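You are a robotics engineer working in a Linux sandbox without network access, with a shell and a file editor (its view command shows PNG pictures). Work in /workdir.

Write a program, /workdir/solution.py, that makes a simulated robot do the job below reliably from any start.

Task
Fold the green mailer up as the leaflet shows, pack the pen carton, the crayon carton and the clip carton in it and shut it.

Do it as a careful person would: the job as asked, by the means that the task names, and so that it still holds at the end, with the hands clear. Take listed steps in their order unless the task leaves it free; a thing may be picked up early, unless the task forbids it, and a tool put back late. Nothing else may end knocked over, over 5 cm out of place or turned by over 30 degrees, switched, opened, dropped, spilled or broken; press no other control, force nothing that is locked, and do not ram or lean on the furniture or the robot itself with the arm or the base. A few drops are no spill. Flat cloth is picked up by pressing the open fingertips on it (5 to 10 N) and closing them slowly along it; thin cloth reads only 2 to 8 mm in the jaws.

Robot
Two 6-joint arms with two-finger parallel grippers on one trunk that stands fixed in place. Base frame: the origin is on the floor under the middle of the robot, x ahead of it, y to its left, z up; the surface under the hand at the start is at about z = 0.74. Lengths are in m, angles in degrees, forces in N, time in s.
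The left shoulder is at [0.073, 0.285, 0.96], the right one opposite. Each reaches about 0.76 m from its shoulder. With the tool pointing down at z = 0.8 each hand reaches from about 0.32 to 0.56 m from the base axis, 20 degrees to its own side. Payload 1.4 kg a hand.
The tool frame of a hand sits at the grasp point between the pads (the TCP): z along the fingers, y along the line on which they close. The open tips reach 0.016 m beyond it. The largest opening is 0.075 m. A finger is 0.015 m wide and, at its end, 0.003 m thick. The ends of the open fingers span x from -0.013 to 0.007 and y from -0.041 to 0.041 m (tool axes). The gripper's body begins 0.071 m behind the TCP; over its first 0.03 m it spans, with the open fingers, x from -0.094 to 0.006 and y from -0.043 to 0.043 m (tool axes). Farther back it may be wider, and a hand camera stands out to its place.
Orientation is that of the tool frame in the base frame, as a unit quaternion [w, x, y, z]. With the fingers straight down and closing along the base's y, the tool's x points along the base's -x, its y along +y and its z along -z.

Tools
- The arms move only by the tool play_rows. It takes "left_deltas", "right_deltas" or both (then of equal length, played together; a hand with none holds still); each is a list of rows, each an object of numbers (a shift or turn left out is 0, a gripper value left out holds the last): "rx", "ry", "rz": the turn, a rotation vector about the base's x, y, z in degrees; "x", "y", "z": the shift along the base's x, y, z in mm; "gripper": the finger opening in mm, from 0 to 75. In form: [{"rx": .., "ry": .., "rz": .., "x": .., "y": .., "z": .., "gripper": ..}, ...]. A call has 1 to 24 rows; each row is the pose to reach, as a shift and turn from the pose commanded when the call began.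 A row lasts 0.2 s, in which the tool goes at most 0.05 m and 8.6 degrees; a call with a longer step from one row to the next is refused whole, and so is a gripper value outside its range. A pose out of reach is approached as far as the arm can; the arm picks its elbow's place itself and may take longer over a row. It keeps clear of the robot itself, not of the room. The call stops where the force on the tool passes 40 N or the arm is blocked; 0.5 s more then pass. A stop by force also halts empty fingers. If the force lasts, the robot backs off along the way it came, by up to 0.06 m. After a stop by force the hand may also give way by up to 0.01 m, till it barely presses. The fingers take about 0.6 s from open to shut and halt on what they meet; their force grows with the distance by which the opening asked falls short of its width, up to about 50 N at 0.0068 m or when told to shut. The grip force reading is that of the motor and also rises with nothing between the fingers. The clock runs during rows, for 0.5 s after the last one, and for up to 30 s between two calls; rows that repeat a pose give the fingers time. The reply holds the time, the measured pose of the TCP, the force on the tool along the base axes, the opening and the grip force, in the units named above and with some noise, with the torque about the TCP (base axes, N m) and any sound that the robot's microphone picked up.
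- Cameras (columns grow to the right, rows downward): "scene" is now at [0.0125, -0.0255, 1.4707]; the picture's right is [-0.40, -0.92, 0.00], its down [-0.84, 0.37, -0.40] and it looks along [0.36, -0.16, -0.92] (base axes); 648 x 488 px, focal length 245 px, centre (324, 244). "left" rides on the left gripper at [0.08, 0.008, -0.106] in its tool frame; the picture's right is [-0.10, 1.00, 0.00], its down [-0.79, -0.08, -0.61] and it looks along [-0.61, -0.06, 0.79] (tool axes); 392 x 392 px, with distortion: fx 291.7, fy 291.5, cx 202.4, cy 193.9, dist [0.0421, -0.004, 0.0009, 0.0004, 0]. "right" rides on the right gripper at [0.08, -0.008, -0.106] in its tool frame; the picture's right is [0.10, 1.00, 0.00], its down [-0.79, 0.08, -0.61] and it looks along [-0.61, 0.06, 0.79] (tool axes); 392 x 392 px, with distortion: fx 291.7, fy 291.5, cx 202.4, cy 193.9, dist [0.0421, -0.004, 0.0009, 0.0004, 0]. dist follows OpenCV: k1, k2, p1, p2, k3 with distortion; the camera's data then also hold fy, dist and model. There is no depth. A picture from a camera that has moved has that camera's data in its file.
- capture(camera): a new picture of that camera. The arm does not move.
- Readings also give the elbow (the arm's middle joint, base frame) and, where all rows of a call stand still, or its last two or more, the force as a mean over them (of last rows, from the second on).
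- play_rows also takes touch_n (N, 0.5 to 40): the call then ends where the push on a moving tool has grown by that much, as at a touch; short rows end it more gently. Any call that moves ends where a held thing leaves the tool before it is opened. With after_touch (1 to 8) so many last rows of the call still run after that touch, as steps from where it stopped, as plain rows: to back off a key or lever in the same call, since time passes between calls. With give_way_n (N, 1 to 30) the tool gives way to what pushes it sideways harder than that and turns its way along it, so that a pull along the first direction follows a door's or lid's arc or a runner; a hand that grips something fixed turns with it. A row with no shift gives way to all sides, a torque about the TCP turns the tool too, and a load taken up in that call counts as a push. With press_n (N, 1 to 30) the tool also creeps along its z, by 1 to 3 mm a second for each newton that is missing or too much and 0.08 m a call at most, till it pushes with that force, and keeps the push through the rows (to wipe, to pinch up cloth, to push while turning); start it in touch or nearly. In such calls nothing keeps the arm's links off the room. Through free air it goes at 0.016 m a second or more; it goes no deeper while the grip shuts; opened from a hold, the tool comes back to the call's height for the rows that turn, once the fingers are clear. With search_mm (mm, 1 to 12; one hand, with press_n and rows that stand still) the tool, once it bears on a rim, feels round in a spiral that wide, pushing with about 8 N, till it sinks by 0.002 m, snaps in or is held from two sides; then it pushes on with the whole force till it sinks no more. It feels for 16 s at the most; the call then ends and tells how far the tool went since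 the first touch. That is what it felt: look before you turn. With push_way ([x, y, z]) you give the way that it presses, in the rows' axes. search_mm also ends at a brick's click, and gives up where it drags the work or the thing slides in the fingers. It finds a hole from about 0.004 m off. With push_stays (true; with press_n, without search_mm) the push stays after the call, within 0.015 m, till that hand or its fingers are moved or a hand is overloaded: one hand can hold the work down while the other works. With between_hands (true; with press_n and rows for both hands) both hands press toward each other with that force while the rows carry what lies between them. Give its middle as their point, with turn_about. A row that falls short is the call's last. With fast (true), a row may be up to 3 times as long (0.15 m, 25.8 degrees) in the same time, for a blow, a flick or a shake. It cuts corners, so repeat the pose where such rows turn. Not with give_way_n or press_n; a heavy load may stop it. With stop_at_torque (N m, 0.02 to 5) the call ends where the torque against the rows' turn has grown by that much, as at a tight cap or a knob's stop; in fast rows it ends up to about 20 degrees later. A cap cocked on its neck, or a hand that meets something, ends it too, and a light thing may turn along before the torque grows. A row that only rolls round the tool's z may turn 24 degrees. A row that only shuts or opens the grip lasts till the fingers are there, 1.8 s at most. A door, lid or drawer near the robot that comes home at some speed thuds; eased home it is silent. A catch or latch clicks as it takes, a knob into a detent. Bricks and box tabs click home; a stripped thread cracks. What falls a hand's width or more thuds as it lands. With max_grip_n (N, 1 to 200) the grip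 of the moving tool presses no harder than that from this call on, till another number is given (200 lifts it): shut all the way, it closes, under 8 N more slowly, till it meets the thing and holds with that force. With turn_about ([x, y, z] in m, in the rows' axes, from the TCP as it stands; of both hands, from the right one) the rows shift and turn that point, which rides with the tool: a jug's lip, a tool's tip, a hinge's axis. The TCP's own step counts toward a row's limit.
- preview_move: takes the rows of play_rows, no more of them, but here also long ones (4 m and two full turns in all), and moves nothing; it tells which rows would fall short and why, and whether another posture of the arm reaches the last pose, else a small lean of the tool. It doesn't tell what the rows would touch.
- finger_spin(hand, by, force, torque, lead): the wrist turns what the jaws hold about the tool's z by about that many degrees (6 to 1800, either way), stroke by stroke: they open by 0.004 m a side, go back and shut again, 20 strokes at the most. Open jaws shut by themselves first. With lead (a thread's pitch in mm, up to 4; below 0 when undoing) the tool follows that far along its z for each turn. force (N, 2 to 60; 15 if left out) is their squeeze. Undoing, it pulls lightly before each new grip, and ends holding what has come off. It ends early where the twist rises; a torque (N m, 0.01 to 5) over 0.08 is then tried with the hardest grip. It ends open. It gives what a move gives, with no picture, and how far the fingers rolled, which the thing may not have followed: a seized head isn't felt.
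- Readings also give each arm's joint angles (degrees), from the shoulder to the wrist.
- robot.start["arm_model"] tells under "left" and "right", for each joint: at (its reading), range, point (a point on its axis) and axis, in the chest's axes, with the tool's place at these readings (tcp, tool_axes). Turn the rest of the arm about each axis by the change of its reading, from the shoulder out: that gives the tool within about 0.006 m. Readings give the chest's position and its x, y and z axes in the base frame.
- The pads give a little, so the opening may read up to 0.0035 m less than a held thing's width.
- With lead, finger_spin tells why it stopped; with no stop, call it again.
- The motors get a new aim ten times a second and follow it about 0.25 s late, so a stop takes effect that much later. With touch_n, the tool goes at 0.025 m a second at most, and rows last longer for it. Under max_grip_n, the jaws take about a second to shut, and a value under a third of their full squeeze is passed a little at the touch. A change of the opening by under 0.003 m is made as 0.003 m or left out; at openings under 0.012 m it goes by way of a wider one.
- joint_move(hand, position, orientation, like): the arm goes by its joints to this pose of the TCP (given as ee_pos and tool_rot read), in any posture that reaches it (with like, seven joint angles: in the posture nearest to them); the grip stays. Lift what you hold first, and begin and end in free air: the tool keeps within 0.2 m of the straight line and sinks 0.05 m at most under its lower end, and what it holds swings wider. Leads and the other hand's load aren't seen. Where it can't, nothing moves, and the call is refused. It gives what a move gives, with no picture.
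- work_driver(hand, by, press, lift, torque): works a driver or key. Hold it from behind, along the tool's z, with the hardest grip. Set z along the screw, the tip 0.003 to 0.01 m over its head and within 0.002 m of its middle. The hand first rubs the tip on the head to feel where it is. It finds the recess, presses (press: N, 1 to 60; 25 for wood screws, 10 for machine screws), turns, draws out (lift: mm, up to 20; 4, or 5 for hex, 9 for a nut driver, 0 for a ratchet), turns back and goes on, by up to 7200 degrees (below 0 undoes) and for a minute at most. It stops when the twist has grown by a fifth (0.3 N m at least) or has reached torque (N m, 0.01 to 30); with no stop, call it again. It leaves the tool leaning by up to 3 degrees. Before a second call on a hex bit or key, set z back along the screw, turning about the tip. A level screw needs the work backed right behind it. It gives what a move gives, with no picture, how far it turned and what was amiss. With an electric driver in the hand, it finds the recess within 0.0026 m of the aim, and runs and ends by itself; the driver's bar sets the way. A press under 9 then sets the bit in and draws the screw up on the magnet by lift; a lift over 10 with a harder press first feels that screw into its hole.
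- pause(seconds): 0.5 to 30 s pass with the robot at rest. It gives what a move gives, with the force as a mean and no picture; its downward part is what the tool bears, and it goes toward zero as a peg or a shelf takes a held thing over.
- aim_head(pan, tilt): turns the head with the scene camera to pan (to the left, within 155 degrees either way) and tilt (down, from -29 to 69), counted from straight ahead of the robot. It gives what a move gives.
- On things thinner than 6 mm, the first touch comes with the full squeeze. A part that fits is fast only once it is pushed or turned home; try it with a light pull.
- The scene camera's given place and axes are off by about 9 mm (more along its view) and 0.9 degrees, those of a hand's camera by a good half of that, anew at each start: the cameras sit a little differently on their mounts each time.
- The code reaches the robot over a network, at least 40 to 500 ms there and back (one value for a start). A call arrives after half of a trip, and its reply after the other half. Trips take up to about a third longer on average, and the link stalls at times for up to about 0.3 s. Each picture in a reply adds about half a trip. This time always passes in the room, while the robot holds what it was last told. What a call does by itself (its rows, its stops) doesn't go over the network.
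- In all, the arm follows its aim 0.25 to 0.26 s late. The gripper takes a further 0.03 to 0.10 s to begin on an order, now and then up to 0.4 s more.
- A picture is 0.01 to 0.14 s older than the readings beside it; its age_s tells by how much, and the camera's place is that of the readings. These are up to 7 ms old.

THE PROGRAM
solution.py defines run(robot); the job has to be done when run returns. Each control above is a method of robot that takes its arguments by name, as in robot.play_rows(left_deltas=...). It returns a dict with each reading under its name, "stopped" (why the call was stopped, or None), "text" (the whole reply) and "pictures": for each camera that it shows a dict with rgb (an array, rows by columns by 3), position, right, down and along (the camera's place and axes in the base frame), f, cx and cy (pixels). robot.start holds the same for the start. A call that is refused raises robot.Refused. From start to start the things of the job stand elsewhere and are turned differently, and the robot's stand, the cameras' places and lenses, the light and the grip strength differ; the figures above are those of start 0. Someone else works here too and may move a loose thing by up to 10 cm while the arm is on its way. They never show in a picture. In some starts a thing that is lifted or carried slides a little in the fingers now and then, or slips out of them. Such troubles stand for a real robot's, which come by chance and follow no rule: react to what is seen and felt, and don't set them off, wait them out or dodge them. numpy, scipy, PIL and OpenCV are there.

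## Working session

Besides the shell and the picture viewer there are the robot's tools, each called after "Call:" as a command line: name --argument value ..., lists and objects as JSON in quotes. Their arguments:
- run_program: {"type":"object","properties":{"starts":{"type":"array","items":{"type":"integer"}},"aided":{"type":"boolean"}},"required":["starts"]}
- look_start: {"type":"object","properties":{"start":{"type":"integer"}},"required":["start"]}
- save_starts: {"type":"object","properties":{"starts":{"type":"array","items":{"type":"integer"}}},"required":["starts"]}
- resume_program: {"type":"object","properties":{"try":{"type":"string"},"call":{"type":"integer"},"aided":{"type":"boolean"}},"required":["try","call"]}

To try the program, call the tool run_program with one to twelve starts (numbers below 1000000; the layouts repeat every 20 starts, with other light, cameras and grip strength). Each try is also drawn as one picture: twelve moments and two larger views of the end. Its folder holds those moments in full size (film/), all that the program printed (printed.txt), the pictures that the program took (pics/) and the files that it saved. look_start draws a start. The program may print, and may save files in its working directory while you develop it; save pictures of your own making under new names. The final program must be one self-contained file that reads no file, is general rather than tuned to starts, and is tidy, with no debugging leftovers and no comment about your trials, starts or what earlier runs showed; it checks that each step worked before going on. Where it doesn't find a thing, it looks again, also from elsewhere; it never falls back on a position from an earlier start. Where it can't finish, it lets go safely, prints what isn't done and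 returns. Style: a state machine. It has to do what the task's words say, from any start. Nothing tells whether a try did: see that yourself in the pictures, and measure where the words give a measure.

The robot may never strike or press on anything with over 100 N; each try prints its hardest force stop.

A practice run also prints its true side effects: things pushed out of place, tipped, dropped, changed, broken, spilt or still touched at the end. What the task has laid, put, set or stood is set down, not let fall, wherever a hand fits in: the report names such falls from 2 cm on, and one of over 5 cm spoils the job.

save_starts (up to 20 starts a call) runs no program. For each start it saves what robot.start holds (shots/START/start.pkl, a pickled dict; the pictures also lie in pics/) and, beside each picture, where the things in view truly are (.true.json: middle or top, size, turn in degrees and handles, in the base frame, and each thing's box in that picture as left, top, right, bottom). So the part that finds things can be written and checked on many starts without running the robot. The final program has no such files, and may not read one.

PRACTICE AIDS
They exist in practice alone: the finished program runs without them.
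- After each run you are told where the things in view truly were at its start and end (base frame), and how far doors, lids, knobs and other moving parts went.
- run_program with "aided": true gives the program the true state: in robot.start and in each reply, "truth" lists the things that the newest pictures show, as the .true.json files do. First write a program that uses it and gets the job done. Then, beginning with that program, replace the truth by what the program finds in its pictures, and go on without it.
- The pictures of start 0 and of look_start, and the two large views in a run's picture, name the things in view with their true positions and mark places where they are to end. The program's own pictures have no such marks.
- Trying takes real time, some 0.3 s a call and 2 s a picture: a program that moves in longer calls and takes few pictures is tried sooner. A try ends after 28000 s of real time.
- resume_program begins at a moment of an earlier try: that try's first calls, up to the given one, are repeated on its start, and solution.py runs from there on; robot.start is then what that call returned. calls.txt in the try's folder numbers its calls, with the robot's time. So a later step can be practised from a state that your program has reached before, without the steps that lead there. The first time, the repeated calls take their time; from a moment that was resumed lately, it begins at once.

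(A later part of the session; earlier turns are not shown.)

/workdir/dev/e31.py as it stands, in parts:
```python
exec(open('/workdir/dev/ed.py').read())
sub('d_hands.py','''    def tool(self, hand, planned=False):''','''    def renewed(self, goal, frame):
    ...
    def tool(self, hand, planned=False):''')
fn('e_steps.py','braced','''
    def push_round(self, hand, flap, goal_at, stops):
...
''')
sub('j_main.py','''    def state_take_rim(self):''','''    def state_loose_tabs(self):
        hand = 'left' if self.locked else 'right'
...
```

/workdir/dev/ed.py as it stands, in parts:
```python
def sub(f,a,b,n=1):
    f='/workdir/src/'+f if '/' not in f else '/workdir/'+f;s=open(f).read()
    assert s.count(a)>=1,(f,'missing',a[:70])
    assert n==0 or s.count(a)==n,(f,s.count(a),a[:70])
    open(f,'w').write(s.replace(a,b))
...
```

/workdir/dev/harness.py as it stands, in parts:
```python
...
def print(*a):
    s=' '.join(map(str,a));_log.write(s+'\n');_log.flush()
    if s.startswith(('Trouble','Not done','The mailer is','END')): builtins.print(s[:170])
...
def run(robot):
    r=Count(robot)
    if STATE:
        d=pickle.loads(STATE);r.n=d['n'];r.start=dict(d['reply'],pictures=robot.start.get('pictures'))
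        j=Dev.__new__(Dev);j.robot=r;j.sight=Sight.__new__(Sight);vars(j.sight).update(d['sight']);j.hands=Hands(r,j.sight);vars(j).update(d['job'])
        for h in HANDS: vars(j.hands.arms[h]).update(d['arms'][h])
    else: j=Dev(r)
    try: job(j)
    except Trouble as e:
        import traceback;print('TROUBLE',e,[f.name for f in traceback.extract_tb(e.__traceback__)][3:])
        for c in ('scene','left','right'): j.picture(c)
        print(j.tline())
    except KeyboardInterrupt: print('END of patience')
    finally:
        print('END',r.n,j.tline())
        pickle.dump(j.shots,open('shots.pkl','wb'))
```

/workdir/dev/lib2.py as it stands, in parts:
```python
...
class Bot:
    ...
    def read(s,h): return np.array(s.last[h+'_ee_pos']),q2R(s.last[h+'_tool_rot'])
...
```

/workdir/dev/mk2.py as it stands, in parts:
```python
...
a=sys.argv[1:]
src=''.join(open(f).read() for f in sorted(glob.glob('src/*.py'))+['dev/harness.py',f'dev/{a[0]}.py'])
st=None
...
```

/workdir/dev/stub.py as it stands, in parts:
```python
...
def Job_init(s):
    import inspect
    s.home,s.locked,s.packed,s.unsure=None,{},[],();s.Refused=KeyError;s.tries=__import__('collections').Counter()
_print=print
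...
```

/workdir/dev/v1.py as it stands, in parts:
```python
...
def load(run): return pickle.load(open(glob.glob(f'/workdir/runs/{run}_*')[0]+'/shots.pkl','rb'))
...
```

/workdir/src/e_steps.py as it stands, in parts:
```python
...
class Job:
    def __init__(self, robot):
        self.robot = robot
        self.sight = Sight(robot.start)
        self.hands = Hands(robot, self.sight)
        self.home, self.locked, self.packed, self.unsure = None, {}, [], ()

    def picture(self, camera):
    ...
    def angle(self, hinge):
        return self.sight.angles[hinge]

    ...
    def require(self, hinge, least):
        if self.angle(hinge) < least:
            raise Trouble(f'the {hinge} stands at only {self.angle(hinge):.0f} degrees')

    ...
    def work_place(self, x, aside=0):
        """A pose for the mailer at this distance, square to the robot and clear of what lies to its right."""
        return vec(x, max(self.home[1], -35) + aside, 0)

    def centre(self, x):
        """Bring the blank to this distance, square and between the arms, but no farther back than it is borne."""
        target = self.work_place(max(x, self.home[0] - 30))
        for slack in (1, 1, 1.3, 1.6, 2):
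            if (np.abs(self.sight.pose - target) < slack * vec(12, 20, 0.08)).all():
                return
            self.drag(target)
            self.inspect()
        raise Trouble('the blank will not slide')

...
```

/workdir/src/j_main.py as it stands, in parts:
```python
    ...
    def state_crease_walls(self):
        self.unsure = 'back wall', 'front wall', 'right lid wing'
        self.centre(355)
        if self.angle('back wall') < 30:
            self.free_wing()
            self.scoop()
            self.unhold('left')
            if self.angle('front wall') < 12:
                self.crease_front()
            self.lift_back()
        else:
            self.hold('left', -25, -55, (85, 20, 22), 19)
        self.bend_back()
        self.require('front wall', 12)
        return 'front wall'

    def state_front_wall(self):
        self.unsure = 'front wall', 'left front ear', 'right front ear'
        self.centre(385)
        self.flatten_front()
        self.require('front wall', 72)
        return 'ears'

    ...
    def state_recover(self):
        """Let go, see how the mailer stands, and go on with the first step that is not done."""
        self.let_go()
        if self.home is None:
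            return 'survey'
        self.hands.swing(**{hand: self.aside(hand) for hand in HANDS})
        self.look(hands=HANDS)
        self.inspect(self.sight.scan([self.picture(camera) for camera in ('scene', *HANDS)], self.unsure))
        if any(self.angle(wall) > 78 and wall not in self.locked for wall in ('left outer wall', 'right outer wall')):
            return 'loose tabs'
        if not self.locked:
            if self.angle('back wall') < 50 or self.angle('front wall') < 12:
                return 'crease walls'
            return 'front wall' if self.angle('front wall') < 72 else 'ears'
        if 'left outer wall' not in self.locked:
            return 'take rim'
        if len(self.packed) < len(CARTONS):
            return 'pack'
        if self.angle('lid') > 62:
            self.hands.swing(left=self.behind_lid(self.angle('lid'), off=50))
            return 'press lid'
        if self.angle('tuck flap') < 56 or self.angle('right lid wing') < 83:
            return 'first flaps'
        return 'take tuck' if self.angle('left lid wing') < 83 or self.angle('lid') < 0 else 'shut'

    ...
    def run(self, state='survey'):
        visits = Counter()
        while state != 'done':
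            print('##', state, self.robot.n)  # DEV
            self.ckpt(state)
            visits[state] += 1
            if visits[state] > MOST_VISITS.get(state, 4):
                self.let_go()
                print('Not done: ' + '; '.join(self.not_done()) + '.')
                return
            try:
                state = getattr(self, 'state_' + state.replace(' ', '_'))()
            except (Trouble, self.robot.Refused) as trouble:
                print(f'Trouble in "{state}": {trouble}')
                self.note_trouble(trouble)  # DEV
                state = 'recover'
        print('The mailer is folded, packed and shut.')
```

Call:
run_program --starts '[1004,1010,1000,1009]' --aided true

```text
start 1004: the program ran to its end; ended at 792 s after 570 calls; force stops 0; side effects: none; picture: runs/102_start1004/film.png
truly, at the start (base frame, m): green mailer middle [0.368, 0.064, 0.741], turned -85.0 degrees; pen carton middle [0.608, 0.336, 0.748], turned -65.0 degrees; green mailer inside top [0.372, 0.064, 0.743], turned -85.0 degrees; crayon carton middle [0.433, 0.381, 0.748], turned -100.0 degrees; clip carton middle [0.434, -0.289, 0.749], turned -73.0 degrees; green mailer right front ear middle [0.289, -0.069, 0.741], turned to -0.0 degrees (shut 90.0, open 0.0); green mailer front wall middle [0.276, 0.055, 0.741], turned to 0.0 degrees (shut 90.0, open 0.0); green mailer right outer wall middle [0.381, -0.076, 0.741], turned to -0.0 degrees (shut 90.0, open 0.0); green mailer right wall top middle [0.385, -0.115, 0.741], turned to 0.0 degrees (shut 90.0, open 0.0); green mailer right inner wall middle [0.389, -0.154, 0.741], turned to 0.0 degrees (shut 90.0, open 0.0); green mailer left wall top middle [0.351, 0.243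, 0.741], turned to 0.0 degrees (shut 90.0, open 0.0); green mailer left inner wall middle [0.347, 0.282, 0.741], turned to 0.0 degrees (shut 90.0, open 0.0); green mailer left outer wall middle [0.355, 0.203, 0.741], turned to -0.0 degrees (shut 90.0, open 0.0); green mailer left front ear middle [0.265, 0.18, 0.741], turned to -0.0 degrees (shut 90.0, open 0.0); green mailer right back ear middle [0.471, -0.052, 0.741], turned to 0.0 degrees (shut 90.0, open 0.0); green mailer back wall middle [0.461, 0.073, 0.741], turned to -0.0 degrees (shut 90.0, open 0.0)
truly, at the end (base frame, m): green mailer middle [0.367, -0.027, 0.741], turned -83.0 degrees; green mailer left wall top middle [0.355, 0.072, 0.815], turned to 87.3 degrees (shut 90.0, open 0.0); green mailer right wall top middle [0.38, -0.127, 0.815], turned to 85.8 degrees (shut 90.0, open 0.0); green mailer left outer wall middle [0.355, 0.076, 0.778], turned to 89.6 degrees (shut 90.0, open 0.0); green mailer right outer wall middle [0.38, -0.13, 0.778], turned to 89.6 degrees (shut 90.0, open 0.0); green mailer right inner wall middle [0.379, -0.123, 0.779], turned to 93.6 degrees (shut 90.0, open 0.0); green mailer right lid wing middle [0.381, -0.118, 0.785], turned to 90.5 degrees (shut 90.0, open 0.0); green mailer left inner wall middle [0.355, 0.069, 0.779], turned to 92.1 degrees (shut 90.0, open 0.0); green mailer lid middle [0.368, -0.027, 0.812], turned to 91.4 degrees (shut 90.0, open 0.0); green mailer front wall middle [0.311, -0.034, 0.778], turned to 89.3 degrees (shut 90.0, open 0.0); green mailer tuck flap middle [0.314, -0.034, 0.777], turned to 88.3 degrees (shut 90.0, open 0.0); green mailer back wall middle [0.423, -0.02, 0.778], turned to 91.0 degrees (shut 90.0, open 0.0); sealed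 card mailer middle [0.616, -0.351, 0.744], turned -96.0 degrees
truly, parts that move: green mailer right front ear turns from 90 (shut) to 0 (open) degrees: -0 at the start, -57.4 to 172 on the way, 89.5 at the end; green mailer front wall turns from 90 (shut) to 0 (open) degrees: 0 at the start, 0 to 155.1 on the way, 89.3 at the end; green mailer right outer wall turns from 90 (shut) to 0 (open) degrees: -0 at the start, -0.5 to 90.6 on the way, 89.6 at the end; green mailer right wall top turns from 90 (shut) to 0 (open) degrees: 0 at the start, 0 to 98.8 on the way, 85.8 at the end; green mailer right inner wall turns from 90 (shut) to 0 (open) degrees: 0 at the start, 0 to 108.8 on the way, 93.6 at the end; green mailer left wall top turns from 90 (shut) to 0 (open) degrees: 0 at the start, 0 to 98.6 on the way, 87.3 at the end; green mailer left inner wall turns from 90 (shut) to 0 (open) degrees: 0 at the start, 0 to 110.1 on the way, 92.1 at the end; green mailer left outer wall turns from 90 (shut) to 0 (open) degrees: -0 at the start, -0.1 to 90.5 on the way, 89.6 at the end
Trouble in "pack": the carton is not between the fingers
The mailer is folded, packed and shut.
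END 570 bw=91 fw=89 lfe=90 liw=92 llw=89 low=90 lwt=87 lid=91 rfe=90 riw=94 rlw=90 row=90 rwt=86 tf=88 @367,-27,7

start 1010: the program ran to its end; ended at 839 s after 575 calls; force stops 0; side effects: none; picture: runs/102_start1010/film.png
truly, at the start (base frame, m): green mailer middle [0.284, -0.033, 0.741], turned -88.0 degrees; pen carton middle [0.463, 0.249, 0.748], turned -119.0 degrees; green mailer inside top [0.288, -0.033, 0.743], turned -88.0 degrees; crayon carton middle [0.335, 0.29, 0.748], turned -90.0 degrees; clip carton middle [0.304, -0.386, 0.749], turned -87.0 degrees; green mailer front wall middle [0.191, -0.037, 0.741], turned to 0.0 degrees (shut 90.0, open 0.0); green mailer right outer wall middle [0.289, -0.173, 0.741], turned to -0.0 degrees (shut 90.0, open 0.0); green mailer right front ear middle [0.197, -0.162, 0.741], turned to -0.0 degrees (shut 90.0, open 0.0); green mailer left outer wall middle [0.279, 0.106, 0.741], turned to -0.0 degrees (shut 90.0, open 0.0); green mailer back wall middle [0.377, -0.03, 0.741], turned to -0.0 degrees (shut 90.0, open 0.0); green mailer left wall top middle [0.277, 0.146, 0.741], turned to 0.0 degrees (shut 90.0, open 0.0); green mailer right wall top middle [0.291, -0.213, 0.741], turned to 0.0 degrees (shut 90.0, open 0.0); green mailer left front ear middle [0.188, 0.088, 0.741], turned to -0.0 degrees (shut 90.0, open 0.0); green mailer right back ear middle [0.38, -0.155, 0.741], turned to 0.0 degrees (shut 90.0, open 0.0); green mailer left inner wall middle [0.276, 0.185, 0.741], turned to 0.0 degrees (shut 90.0, open 0.0); green mailer left back ear middle [0.371, 0.095, 0.741], turned to 0.0 degrees (shut 90.0, open 0.0)
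truly, at the end (base frame, m): green mailer middle [0.372, -0.027, 0.741], turned -82.0 degrees; green mailer left wall top middle [0.358, 0.072, 0.815], turned to 89.3 degrees (shut 90.0, open 0.0); green mailer right wall top middle [0.386, -0.126, 0.815], turned to 89.4 degrees (shut 90.0, open 0.0); green mailer left outer wall middle [0.357, 0.076, 0.778], turned to 89.6 degrees (shut 90.0, open 0.0); green mailer right outer wall middle [0.386, -0.129, 0.778], turned to 89.6 degrees (shut 90.0, open 0.0); green mailer left lid wing middle [0.361, 0.065, 0.785], turned to 89.8 degrees (shut 90.0, open 0.0); green mailer left inner wall middle [0.358, 0.069, 0.779], turned to 90.1 degrees (shut 90.0, open 0.0); green mailer right lid wing middle [0.387, -0.118, 0.785], turned to 90.0 degrees (shut 90.0, open 0.0); green mailer right inner wall middle [0.385, -0.122, 0.779], turned to 90.0 degrees (shut 90.0, open 0.0); green mailer lid middle [0.372, -0.027, 0.812], turned to 91.4 degrees (shut 90.0, open 0.0); sealed card mailer middle [0.52, -0.436, 0.744], turned -97.0 degrees; green mailer front wall middle [0.315, -0.035, 0.778], turned to 89.3 degrees (shut 90.0, open 0.0); green mailer back wall middle [0.427, -0.019, 0.778], turned to 91.0 degrees (shut 90.0, open 0.0); yellow t-shirt middle [0.428, 0.579, 0.772], its own corners (two of the hem, then the upper outer ends) [[0.349, 0.575, 0.741], [0.421, 0.583, 0.741], [0.477, 0.481, 0.741], [0.373, 0.656, 0.741]], the middle of its top edge [0.512, 0.557, 0.745], 21% lying open
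truly, parts that move: green mailer front wall turns from 90 (shut) to 0 (open) degrees: 0 at the start, 0 to 154 on the way, 89.3 at the end; green mailer right outer wall turns from 90 (shut) to 0 (open) degrees: -0 at the start, -1.4 to 90.7 on the way, 89.6 at the end; green mailer right front ear turns from 90 (shut) to 0 (open) degrees: -0 at the start, -53.5 to 172 on the way, 89.6 at the end; green mailer left outer wall turns from 90 (shut) to 0 (open) degrees: -0 at the start, -0 to 90.5 on the way, 89.6 at the end; green mailer back wall turns from 90 (shut) to 0 (open) degrees: -0 at the start, -0.3 to 135.6 on the way, 91 at the end; green mailer left wall top turns from 90 (shut) to 0 (open) degrees: 0 at the start, -0.1 to 98.8 on the way, 89.3 at the end; green mailer right wall top turns from 90 (shut) to 0 (open) degrees: 0 at the start, -0.4 to 98.8 on the way, 89.4 at the end; green mailer left front ear turns from 90 (shut) to 0 (open) degrees: -0 at the start, -53.5 to 172 on the way, 89.5 at the end
Trouble in "pack": what was held has left the fingers
The mailer is folded, packed and shut.
END 575 bw=91 fw=89 lfe=90 liw=90 llw=90 low=90 lwt=89 lid=91 rfe=90 riw=90 rlw=90 row=90 rwt=89 tf=88 @372,-27,8

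start 1000: the program ran to its end; ended at 805 s after 560 calls; force stops 0; side effects: none; picture: runs/102_start1000/film.png
truly, at the start (base frame, m): green mailer middle [0.251, -0.135, 0.741], turned -78.0 degrees; pen carton middle [0.467, 0.143, 0.748], turned -126.0 degrees; green mailer inside top [0.255, -0.134, 0.743], turned -78.0 degrees; crayon carton middle [0.331, 0.182, 0.748], turned -78.0 degrees; clip carton middle [0.324, -0.485, 0.749], turned -90.0 degrees; green mailer left back ear middle [0.314, 0.007, 0.741], turned to 0.0 degrees (shut 90.0, open 0.0); green mailer right wall top middle [0.29, -0.311, 0.741], turned to 0.0 degrees (shut 90.0, open 0.0); green mailer left wall top middle [0.213, 0.041, 0.741], turned to 0.0 degrees (shut 90.0, open 0.0); green mailer right inner wall middle [0.298, -0.349, 0.741], turned to 0.0 degrees (shut 90.0, open 0.0); green mailer left outer wall middle [0.222, 0.002, 0.741], turned to -0.0 degrees (shut 90.0, open 0.0); green mailer right outer wall middle [0.281, -0.272, 0.741], turned to -0.0 degrees (shut 90.0, open 0.0); green mailer right back ear middle [0.368, -0.238, 0.741], turned to 0.0 degrees (shut 90.0, open 0.0); green mailer left inner wall middle [0.205, 0.079, 0.741], turned to 0.0 degrees (shut 90.0, open 0.0); green mailer left lid wing middle [0.406, 0.02, 0.741], turned to 0.0 degrees (shut 90.0, open 0.0); green mailer right lid wing middle [0.457, -0.212, 0.741], turned to 0.0 degrees (shut 90.0, open 0.0); green mailer right front ear middle [0.189, -0.277, 0.741], turned to -0.0 degrees (shut 90.0, open 0.0)
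truly, at the end (base frame, m): green mailer left wall top middle [0.355, 0.061, 0.815], turned to 86.2 degrees (shut 90.0, open 0.0); green mailer right wall top middle [0.379, -0.138, 0.815], turned to 88.6 degrees (shut 90.0, open 0.0); green mailer left outer wall middle [0.354, 0.065, 0.778], turned to 89.6 degrees (shut 90.0, open 0.0); green mailer left inner wall middle [0.355, 0.058, 0.779], turned to 93.2 degrees (shut 90.0, open 0.0); green mailer right outer wall middle [0.379, -0.141, 0.778], turned to 89.6 degrees (shut 90.0, open 0.0); green mailer right lid wing middle [0.38, -0.129, 0.785], turned to 89.5 degrees (shut 90.0, open 0.0); green mailer right inner wall middle [0.378, -0.134, 0.779], turned to 90.8 degrees (shut 90.0, open 0.0); green mailer lid middle [0.367, -0.038, 0.812], turned to 91.4 degrees (shut 90.0, open 0.0); green mailer front wall middle [0.31, -0.045, 0.778], turned to 89.3 degrees (shut 90.0, open 0.0); yellow t-shirt middle [0.428, 0.479, 0.772], its own corners (two of the hem, then the upper outer ends) [[0.349, 0.475, 0.741], [0.421, 0.483, 0.741], [0.477, 0.381, 0.741], [0.373, 0.556, 0.741]], the middle of its top edge [0.512, 0.457, 0.745], 21% lying open; green mailer back wall middle [0.422, -0.031, 0.778], turned to 91.0 degrees (shut 90.0, open 0.0); sealed card mailer middle [0.494, -0.526, 0.744], turned -94.0 degrees
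truly, parts that move: green mailer left back ear turns from 90 (shut) to 0 (open) degrees: 0 at the start, -3.5 to 172 on the way, 89.6 at the end; green mailer right wall top turns from 90 (shut) to 0 (open) degrees: 0 at the start, 0 to 98.2 on the way, 88.6 at the end; green mailer left wall top turns from 90 (shut) to 0 (open) degrees: 0 at the start, 0 to 98.9 on the way, 86.2 at the end; green mailer right inner wall turns from 90 (shut) to 0 (open) degrees: 0 at the start, 0 to 109.8 on the way, 90.8 at the end; green mailer left outer wall turns from 90 (shut) to 0 (open) degrees: -0 at the start, -0 to 90.5 on the way, 89.6 at the end; green mailer right outer wall turns from 90 (shut) to 0 (open) degrees: -0 at the start, -0 to 90.7 on the way, 89.6 at the end; green mailer right back ear turns from 90 (shut) to 0 (open) degrees: 0 at the start, -1.4 to 172 on the way, 89.6 at the end; green mailer left inner wall turns from 90 (shut) to 0 (open) degrees: 0 at the start, 0 to 111.1 on the way, 93.2 at the end
The mailer is folded, packed and shut.
END 560 bw=91 fw=89 lfe=90 liw=93 llw=90 low=90 lwt=86 lid=91 rfe=90 riw=91 rlw=90 row=90 rwt=89 tf=88 @367,-38,7

start 1009: the program ran to its end; ended at 1108 s after 622 calls; force stops 1, the hardest at 40 N; side effects: pen mailer back is still touched; pen mailer left back ear is still touched; picture: runs/102_start1009/film.png
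truly, at the start (base frame, m): green mailer middle [0.443, -0.155, 0.741], turned -96.0 degrees; pen carton middle [0.658, 0.149, 0.748], turned -81.0 degrees; green mailer inside top [0.447, -0.155, 0.743], turned -96.0 degrees; crayon carton middle [0.446, 0.18, 0.748], turned -109.0 degrees; clip carton middle [0.455, -0.49, 0.749], turned -90.0 degrees; green mailer left front ear middle [0.364, -0.021, 0.741], turned to -0.0 degrees (shut 90.0, open 0.0); green mailer right front ear middle [0.34, -0.27, 0.741], turned to -0.0 degrees (shut 90.0, open 0.0); green mailer front wall middle [0.351, -0.146, 0.741], turned to 0.0 degrees (shut 90.0, open 0.0); green mailer right outer wall middle [0.43, -0.294, 0.741], turned to -0.0 degrees (shut 90.0, open 0.0); green mailer left wall top middle [0.461, 0.024, 0.741], turned to 0.0 degrees (shut 90.0, open 0.0); green mailer left outer wall middle [0.457, -0.015, 0.741], turned to -0.0 degrees (shut 90.0, open 0.0); green mailer left inner wall middle [0.464, 0.063, 0.741], turned to 0.0 degrees (shut 90.0, open 0.0); green mailer right wall top middle [0.426, -0.334, 0.741], turned to 0.0 degrees (shut 90.0, open 0.0); green mailer right inner wall middle [0.422, -0.373, 0.741], turned to 0.0 degrees (shut 90.0, open 0.0); green mailer right back ear middle [0.522, -0.288, 0.741], turned to 0.0 degrees (shut 90.0, open 0.0); green mailer back wall middle [0.536, -0.164, 0.741], turned to -0.0 degrees (shut 90.0, open 0.0)
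truly, at the end (base frame, m): green mailer middle [0.392, -0.035, 0.741], turned -85.0 degrees; pen carton middle [0.659, 0.149, 0.748], turned -80.0 degrees; green mailer inside top [0.396, -0.035, 0.743], turned -85.0 degrees; crayon carton middle [0.432, 0.313, 0.748], turned -108.0 degrees; clip carton middle [0.455, -0.49, 0.749], turned -90.0 degrees; green mailer left back ear middle [0.44, 0.044, 0.777], turned to 172.0 degrees (shut 90.0, open 0.0); green mailer left lid wing middle [0.452, 0.09, 0.868], turned to 1.3 degrees (shut 90.0, open 0.0); green mailer right lid wing middle [0.453, -0.141, 0.872], turned to 45.9 degrees (shut 90.0, open 0.0); green mailer right front ear middle [0.347, -0.133, 0.784], turned to 103.3 degrees (shut 90.0, open 0.0); green mailer right inner wall middle [0.407, -0.205, 0.794], turned to 59.7 degrees (shut 90.0, open 0.0); green mailer left outer wall middle [0.381, 0.105, 0.742], turned to 0.4 degrees (shut 90.0, open 0.0); green mailer back wall middle [0.45, -0.03, 0.778], turned to 88.1 degrees (shut 90.0, open 0.0); green mailer right back ear middle [0.433, -0.126, 0.777], turned to 103.5 degrees (shut 90.0, open 0.0); green mailer left front ear middle [0.331, 0.054, 0.784], turned to 103.0 degrees (shut 90.0, open 0.0); green mailer right outer wall middle [0.404, -0.174, 0.748], turned to 10.5 degrees (shut 90.0, open 0.0); green mailer lid middle [0.462, -0.029, 0.868], turned to -10.0 degrees (shut 90.0, open 0.0)
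truly, parts that move: green mailer left front ear turns from 90 (shut) to 0 (open) degrees: -0 at the start, -0.8 to 172 on the way, 103 at the end; green mailer right front ear turns from 90 (shut) to 0 (open) degrees: -0 at the start, -0.8 to 172 on the way, 103.3 at the end; green mailer front wall turns from 90 (shut) to 0 (open) degrees: 0 at the start, 0 to 130.8 on the way, 58.6 at the end; green mailer right outer wall turns from 90 (shut) to 0 (open) degrees: -0 at the start, -2 to 90.7 on the way, 10.5 at the end; green mailer left wall top turns from 90 (shut) to 0 (open) degrees: 0 at the start, -0.2 to 1 on the way, 0.1 at the end; green mailer left outer wall turns from 90 (shut) to 0 (open) degrees: -0 at the start, -1 to 2.6 on the way, 0.4 at the end; green mailer left inner wall turns from 90 (shut) to 0 (open) degrees: 0 at the start, -0.2 to 0.9 on the way, 0.1 at the end; green mailer right wall top turns from 90 (shut) to 0 (open) degrees: 0 at the start, -0.1 to 65.9 on the way, 35.2 at the end
Trouble in "front wall": a move was broken off: stopped in row 3 (left hand): the force on the tool passed its limit at 40 N (the readings are from after the stop); the c
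Trouble in "right side": the tabs of the right wall have not clicked
Trouble in "loose tabs": a move was broken off: row 6 (row 6: the arm would meet the robot's body; short by 0.005 m and 0.0 degrees)
Trouble in "right side": the right outer wall stands at only -2 degrees
Trouble in "right side": the right outer wall stands at only 4 degrees
END of patience
END 622 bw=88 lbe=172 lfe=103 lid=-10 rbe=104 rfe=103 riw=60 rlw=46 row=10 @392,-35,5
```

```bash
cd /workdir; sed -n '/^## front wall/,/^## right side/p' runs/102_start1009/log.txt | cut -c1-140 | grep -v "tip \[" | head -42; echo; grep -B6 -A3 "^Trouble" runs/102_start1004/log.txt | cut -c1-140;  grep -B5 -A22 "^Trouble" runs/102_start1010/log.txt | cut -c1-140
```

```text
## front wall 135
  L approach bw=66 lid=-11 tf=-1 @428,-41,1 d6,2,1 0.79
  L hold fw=22~15 @428,-41,1 d6,2,1 0.82
    held at [-2.4  2.3  1.1]
    engaged fw=25 @422,-43,0 | r [-116  -60    7] F [ 2  0 -3] g50
    up bw=62 fw=64 @433,-49,6 tilt2 | r [-64 -71  57] F [ 4  1 -1] g38
  L flatten_front  @441,-47,6 d7,3,0 0.49 tilt2
  L flatten_front bw=62~65 fw=121 lid=-10~-14 @448,-51,10 d7,2,-0 0.79
  !! 152 {'stopped in row 3 (left hand)': 'the force on the tool passed its limit at 40 N (the readings are from after the stop); the comman
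Trouble in "front wall": a move was broken off: stopped in row 3 (left hand): the force on the tool passed its limit at 40 N (the readings a
   at ['state_front_wall', 'flatten_front', 'move', 'play', 'send']
    bw=61 fw=130 lid=-10 rlw=20 @449,-52,12
## recover 155
  L state_recover fw=73~121 @484,-42,20 d6,2,0 0.67
  L inspect  @484,-41,21 d6,3,1 0.84
## ears 174
  L approach  @484,-41,21 d6,3,1 0.77
    gripped bw=57 fw=82 @371,-28,0 | l [-65  66  45] F [-1  1 -7] g2
  L grip_front  @377,-26,0 d6,2,0 0.93
  L push_round bw=57~61 rfe=33~28 @378,-26,1 d7,2,-0 0.91
  L push_round bw=57~61 rfe=63~49 @378,-25,1 d6,2,-0 0.86
  L push_round bw=57~61 rfe=87~76 @378,-26,1 d6,2,-0 0.83
  L push_round bw=57~61 rfe=116~109 @378,-26,1 d7,2,-0 0.89
  L push_round bw=57~61 rfe=151 @378,-26,1 d7,2,-0 0.90
    pinched rfe=172 @372,-29,1 | r [-62 -77  51] F [-1 -3 -4] g6
  L fold_ear  @378,-27,1 d6,2,0 0.89
  L state_ears bw=57~61 @378,-28,2 d7,1,1 0.86
  L push_round lfe=33~27 rfe=172~177 @376,-29,2 d6,2,0 0.93
  L push_round lfe=59 rfe=172~179 @376,-29,2 d6,2,0 0.90
  L push_round lfe=83~77 rfe=172~179 @376,-29,3 d7,2,1 0.88
  L push_round lfe=112 rfe=172~180 @376,-29,3 d7,1,1 0.92
  L push_round lfe=151 rfe=172~180 @376,-29,3 d7,2,1 0.94
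    pinched lfe=172 @370,-29,2 | l [-61  77  52] F [-1  2 -5] g6
  L fold_ear rfe=172~180 @376,-27,2 d6,2,0 0.93
  L state_ears lfe=100 rfe=172~180 @376,-27,3 d6,2,1 0.92
    gripped bw=83 lbe=-4 @371,-29,2 | l [64 85 50] F [ 1 -2 -6] g3
  L state_ears rfe=104 @374,-26,1 d6,2,0 0.59
  L push_round lbe=2 rbe=14~25 @371,-25,-1 d6,2,0 0.65
  L push_round rbe=62~51 @371,-26,-1 d6,2,0 0.62
  L push_round rbe=84~78 @371,-27,-1 d6,1,0 0.58
  L push_round rbe=114~108 @371,-27,-1 d6,1,0 0.58
  L push_round lbe=-1 lfe=99~103 lid=-10~-14 rbe=148 @371,-26,-1 d6,2,0 0.61

  inside crayon 5161 [-25.2 -49.4  28.5  49.3]
## pack 399
  L seek rwt=86~90 @359,31,1 d4,-4,-0 0.82
  carton clip [ 432.9 -292.3  749. ] 103.57031730825523 [62. 40. 18.] False
  close [ 431.4 -295.7  749. ] 105.61696231121633
    gripped  @355,35,1 | r [  69 -326    4] F [ 1 -1 -2] g0
Trouble in "pack": the carton is not between the fingers
   at ['state_pack', 'pack', 'pick_up', 'require_carton']
    bw=89 fw=89 low=90 lwt=87 lid=-11 rbe=90 rfe=90 riw=94 rlw=19 row=90 rwt=86 @355,35,1
## recover 412
  L seek  @359,-67,-1 d-0,-7,-1 0.91
  carton pen [494.9 210.4 748. ] 71.21479924486714 [150.  45.  16.] False
  close [494.9 211.5 748. ] 71.9841193247704
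    gripped  @359,-60,0 | l [129 283   3] F [0 0 0] g45
  !! 370 {'stopped in row 5 (left hand)': 'the held thing left the tool; the commanded pose is now the measured one'}
Trouble in "pack": what was held has left the fingers
   at ['state_pack', 'pack', 'put_in', 'move', 'play', 'send']
    bw=89 lbe=90 lfe=90 liw=90 low=90 lwt=89 lid=-9 riw=90 rlw=15 row=90 rwt=90 @359,-60,0
## recover 373
  L state_recover  @359,-67,-1 d-0,-7,-1 0.82
  L inspect  @359,-67,-1 d-0,-7,-1 0.82
## pack 390
  L seek  @359,-67,-1 d-0,-7,-1 0.91
  carton pen [491.9 211.6 748. ] 72.37195945496336 [150.  45.  16.] False
  close [491.2 212.6 748. ] 71.97876088704146
    gripped  @359,-60,0 | l [126 282   2] F [0 0 0] g45
    beside  @359,-60,0 | l [-27 235  32] F [0 0 1] g45
    down  @359,-60,0 | l [ 2  0 14] F [ 1  0 -6] g44
  inside pen 6935 [-19.7 -77.4  26.2  74.1]
## pack 412
  L seek  @358,-67,-1 d0,-8,-0 0.85
  carton crayon [339.6 280.8 748. ] 90.0937368540994 [95. 52. 16.] False
  close [338.6 283.5 748. ] 89.23158538415368
    gripped  @358,-59,-1 | l [-29 350   3] F [ 0  0 -1] g51
    beside  @358,-59,-1 | l [-26 235  30] F [0 0 1] g51
    down  @358,-59,-1 | l [ 0  2 26] F [ 1  0 -4] g51
  inside crayon 5793 [-24.3 -48.9  29.1  50.2]
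## pack 433
```

```bash
cd /workdir; cat > dev/tc.py <<'E'
import pickle,sys,glob
S=pickle.load(open(glob.glob(f'runs/{sys.argv[1]}*')[0]+'/shots.pkl','rb'));last={}
for s in S:
    for t in s['truth'] or []:
        if 'carton' in t['name']:
            v=[round(c*1000) for c in t['centre']]+[t['yaw'],t.get('tilt')];o=last.get(t['name'])
            if int(sys.argv[2])<=s['n']<=int(sys.argv[3]) and (o is None or max(abs(a-b) for a,b in zip(v[:4],o[:4]))>3): print(s['n'],s['name'],t['name'],v);last[t['name']]=v
E
python3 dev/tc.py 102_start1004 395 470; sed -n '/^## right side/,$p' runs/102_start1009/log.txt | cut -c1-150 | grep -v "tip \[" | head -36
```

```text
398 left pen carton [354, 35, 751, -90.0, 0]
398 left crayon carton [355, 35, 767, -89.0, 0]
398 left clip carton [434, -289, 749, -73.0, 0]
409 scene clip carton [412, -345, 749, -77.0, 0]
441 right clip carton [337, -200, 777, -89.0, 0]
444 scene clip carton [358, 32, 784, -89.0, 0]
461 scene pen carton [379, -26, 751, -93.0, 0]
461 scene crayon carton [380, -26, 767, -92.0, 0]
461 scene clip carton [383, -28, 784, -92.0, 0]
## right side 270
  L state_right_side bw=81 @380,-34,1 d6,2,1 0.74
    rocked bw=78 @379,-32,1 tilt4 | r [  -9 -268   13] F [-1  0  1] g0
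    under bw=81 riw=5 row=8 rwt=6 @387,-25,1 | r [  -2 -239   24] F [0 2 1] g0
    up row=90 @386,-26,1 | r [  -5 -101  108] F [ 1  2 -1] g25
  L look_at_side bw=89 rfe=103~107 @392,-27,2 d6,2,1 0.53
  L fold_side rfe=103~107 riw=11 row=91~95 rwt=66 @402,-30,4 d16,-1,3 0.49
    95 rfe=99 riw=48 rlw=25 rwt=59 @388,-30,3 | r [-11 -53  72] F [ 2  1 -4] g59
    115 rbe=100 rfe=92 riw=84 rlw=45 rwt=51 @390,-31,4 | r [ -5 -62  52] F [ 0  1 -2] g57
    140 bw=86 rbe=94 rfe=89 riw=98 rlw=64 rwt=46 @394,-32,6 | r [  6 -66  42] F [ 1  1 -7] g48
    160 riw=108 rlw=74 rwt=41 @396,-33,7 | r [ 11 -72  39] F [  7   1 -18] g34
    172  @396,-33,7 | r [ 12 -73  38] F [  9   1 -23] g34
    180  @396,-33,7 | r [ 11 -72  38] F [  9   2 -22] g34
    wiggled rlw=67 @397,-33,7 | r [ 14 -87  28] F [-1 -2 -7] g38
    wiggled riw=112 rlw=71 @397,-33,7 tilt1 | r [ 15 -89  27] F [-1 -1 -9] g36
    wiggled  @397,-33,7 | r [ 14 -89  27] F [-1 -1 -9] g35
    wiggled fw=75 @397,-33,7 | r [ 12 -90  27] F [  0   0 -11] g35
    wiggled rwt=44 @397,-33,7 | r [ 11 -90  26] F [-1 -1 -8] g36
    wiggled riw=109 @397,-33,7 | r [ 10 -91  26] F [  0   0 -11] g35
    wiggled rwt=47 @397,-33,7 | r [  9 -91  25] F [  1   0 -13] g35
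Trouble in "right side": the tabs of the right wall have not clicked
   at ['state_right_side', 'latch']
    bw=86 fw=77 lbe=172 lfe=99 rbe=92 rfe=89 riw=108 rlw=73 row=89 rwt=47 @397,-33,7
## recover 327
  L state_recover rbe=88~104 rfe=88~107 riw=67~10 rlw=46~19 row=51~95 rwt=36~68 @402,-30,4 d57,-0,7 0.00
  L inspect rbe=88~100 rfe=88~106 riw=67~104 rlw=46~27 row=51~95 rwt=36~100 @350,-29,-3 d5,1,-0 0.61
## loose tabs 347
  L approach bw=67 fw=73~81 lid=-9 riw=67~110 rlw=46~27 row=51~95 rwt=36~70 @350,-29,-3 d5,1,-0 0.58
  !! 350 {'right hand out of reach, approached as far as the arm can': "row 6 (row 6: the arm would meet the robot's body; short by 0.005 m and 0.0 de
Trouble in "loose tabs": a move was broken off: row 6 (row 6: the arm would meet the robot's body; short by 0.005 m and 0.0 degrees)
   at ['state_loose_tabs', 'grip_rim', 'move', 'play', 'send']
    bw=66 fw=73 rbe=88 rfe=79 riw=81 rlw=46 row=26 rwt=44 @360,-11,-2
## recover 353
  L state_recover lbe=103 rfe=84~91 riw=67~110 rlw=46~34 row=38~93 rwt=36~70 @364,-9,-2 d5,2,-0 0.58
  L inspect rbe=88~92 rfe=84~89 riw=67~103 row=38~43 rwt=36~-3 @364,-9,-2 d5,2,-0 0.71
## ears 369
```

```bash
cd /workdir; cat > dev/e32.py <<'E'
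exec(open('/workdir/dev/ed.py').read())
sub('e_steps.py','''    def centre(self, x):
        """Bring the blank to this distance, square and between the arms, but no farther back than it is borne."""
        target = self.work_place(max(x, self.home[0] - 30))
''','''    def centre(self, x, overhang):
        """Bring the blank to this distance, square and between the arms, but at most `overhang` nearer than it lay."""
        target = self.work_place(max(x, self.home[0] - overhang))
''')
sub('j_main.py','self.centre(355)','self.centre(355, 30)')
sub('j_main.py','self.centre(385)','self.centre(385, 65)')
sub('j_main.py',"self.require('front wall', 72)","self.require('front wall', 76)")
sub('j_main.py',"return 'front wall' if self.angle('front wall') < 72 else 'ears'","return 'ears' if self.visits['ears'] else 'front wall'")
sub('j_main.py','''        visits = Counter()
''','')
sub('j_main.py','''            visits[state] += 1
            if visits[state] >''','''            self.visits[state] += 1
            if self.visits[state] >''')
sub('e_steps.py','''self.home, self.locked, self.packed, self.unsure = None, {}, [], ()''','''self.home, self.locked, self.packed, self.unsure = None, {}, [], ()
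        self.visits = Counter()''')
sub('dev/stub.py',"s.home,s.locked,s.packed,s.unsure=None,{},[],();","s.home,s.locked,s.packed,s.unsure=None,{},[],();s.visits=Counter();")
sub('dev/harness.py',"vars(j).update(d['job'])","j.visits=Counter();vars(j).update(d['job'])")
E
python3 dev/e32.py; python3 dev/stub.py "[9]" 2>&1 | cut -c1-170; python3 dev/mk2.py full; cp -r src dev/src_v8
```

```text
== 9 rows 2299 drawn 2 []
   state_crease_walls>lift_back gap:6
   state_ears>grip_back l low:18
```

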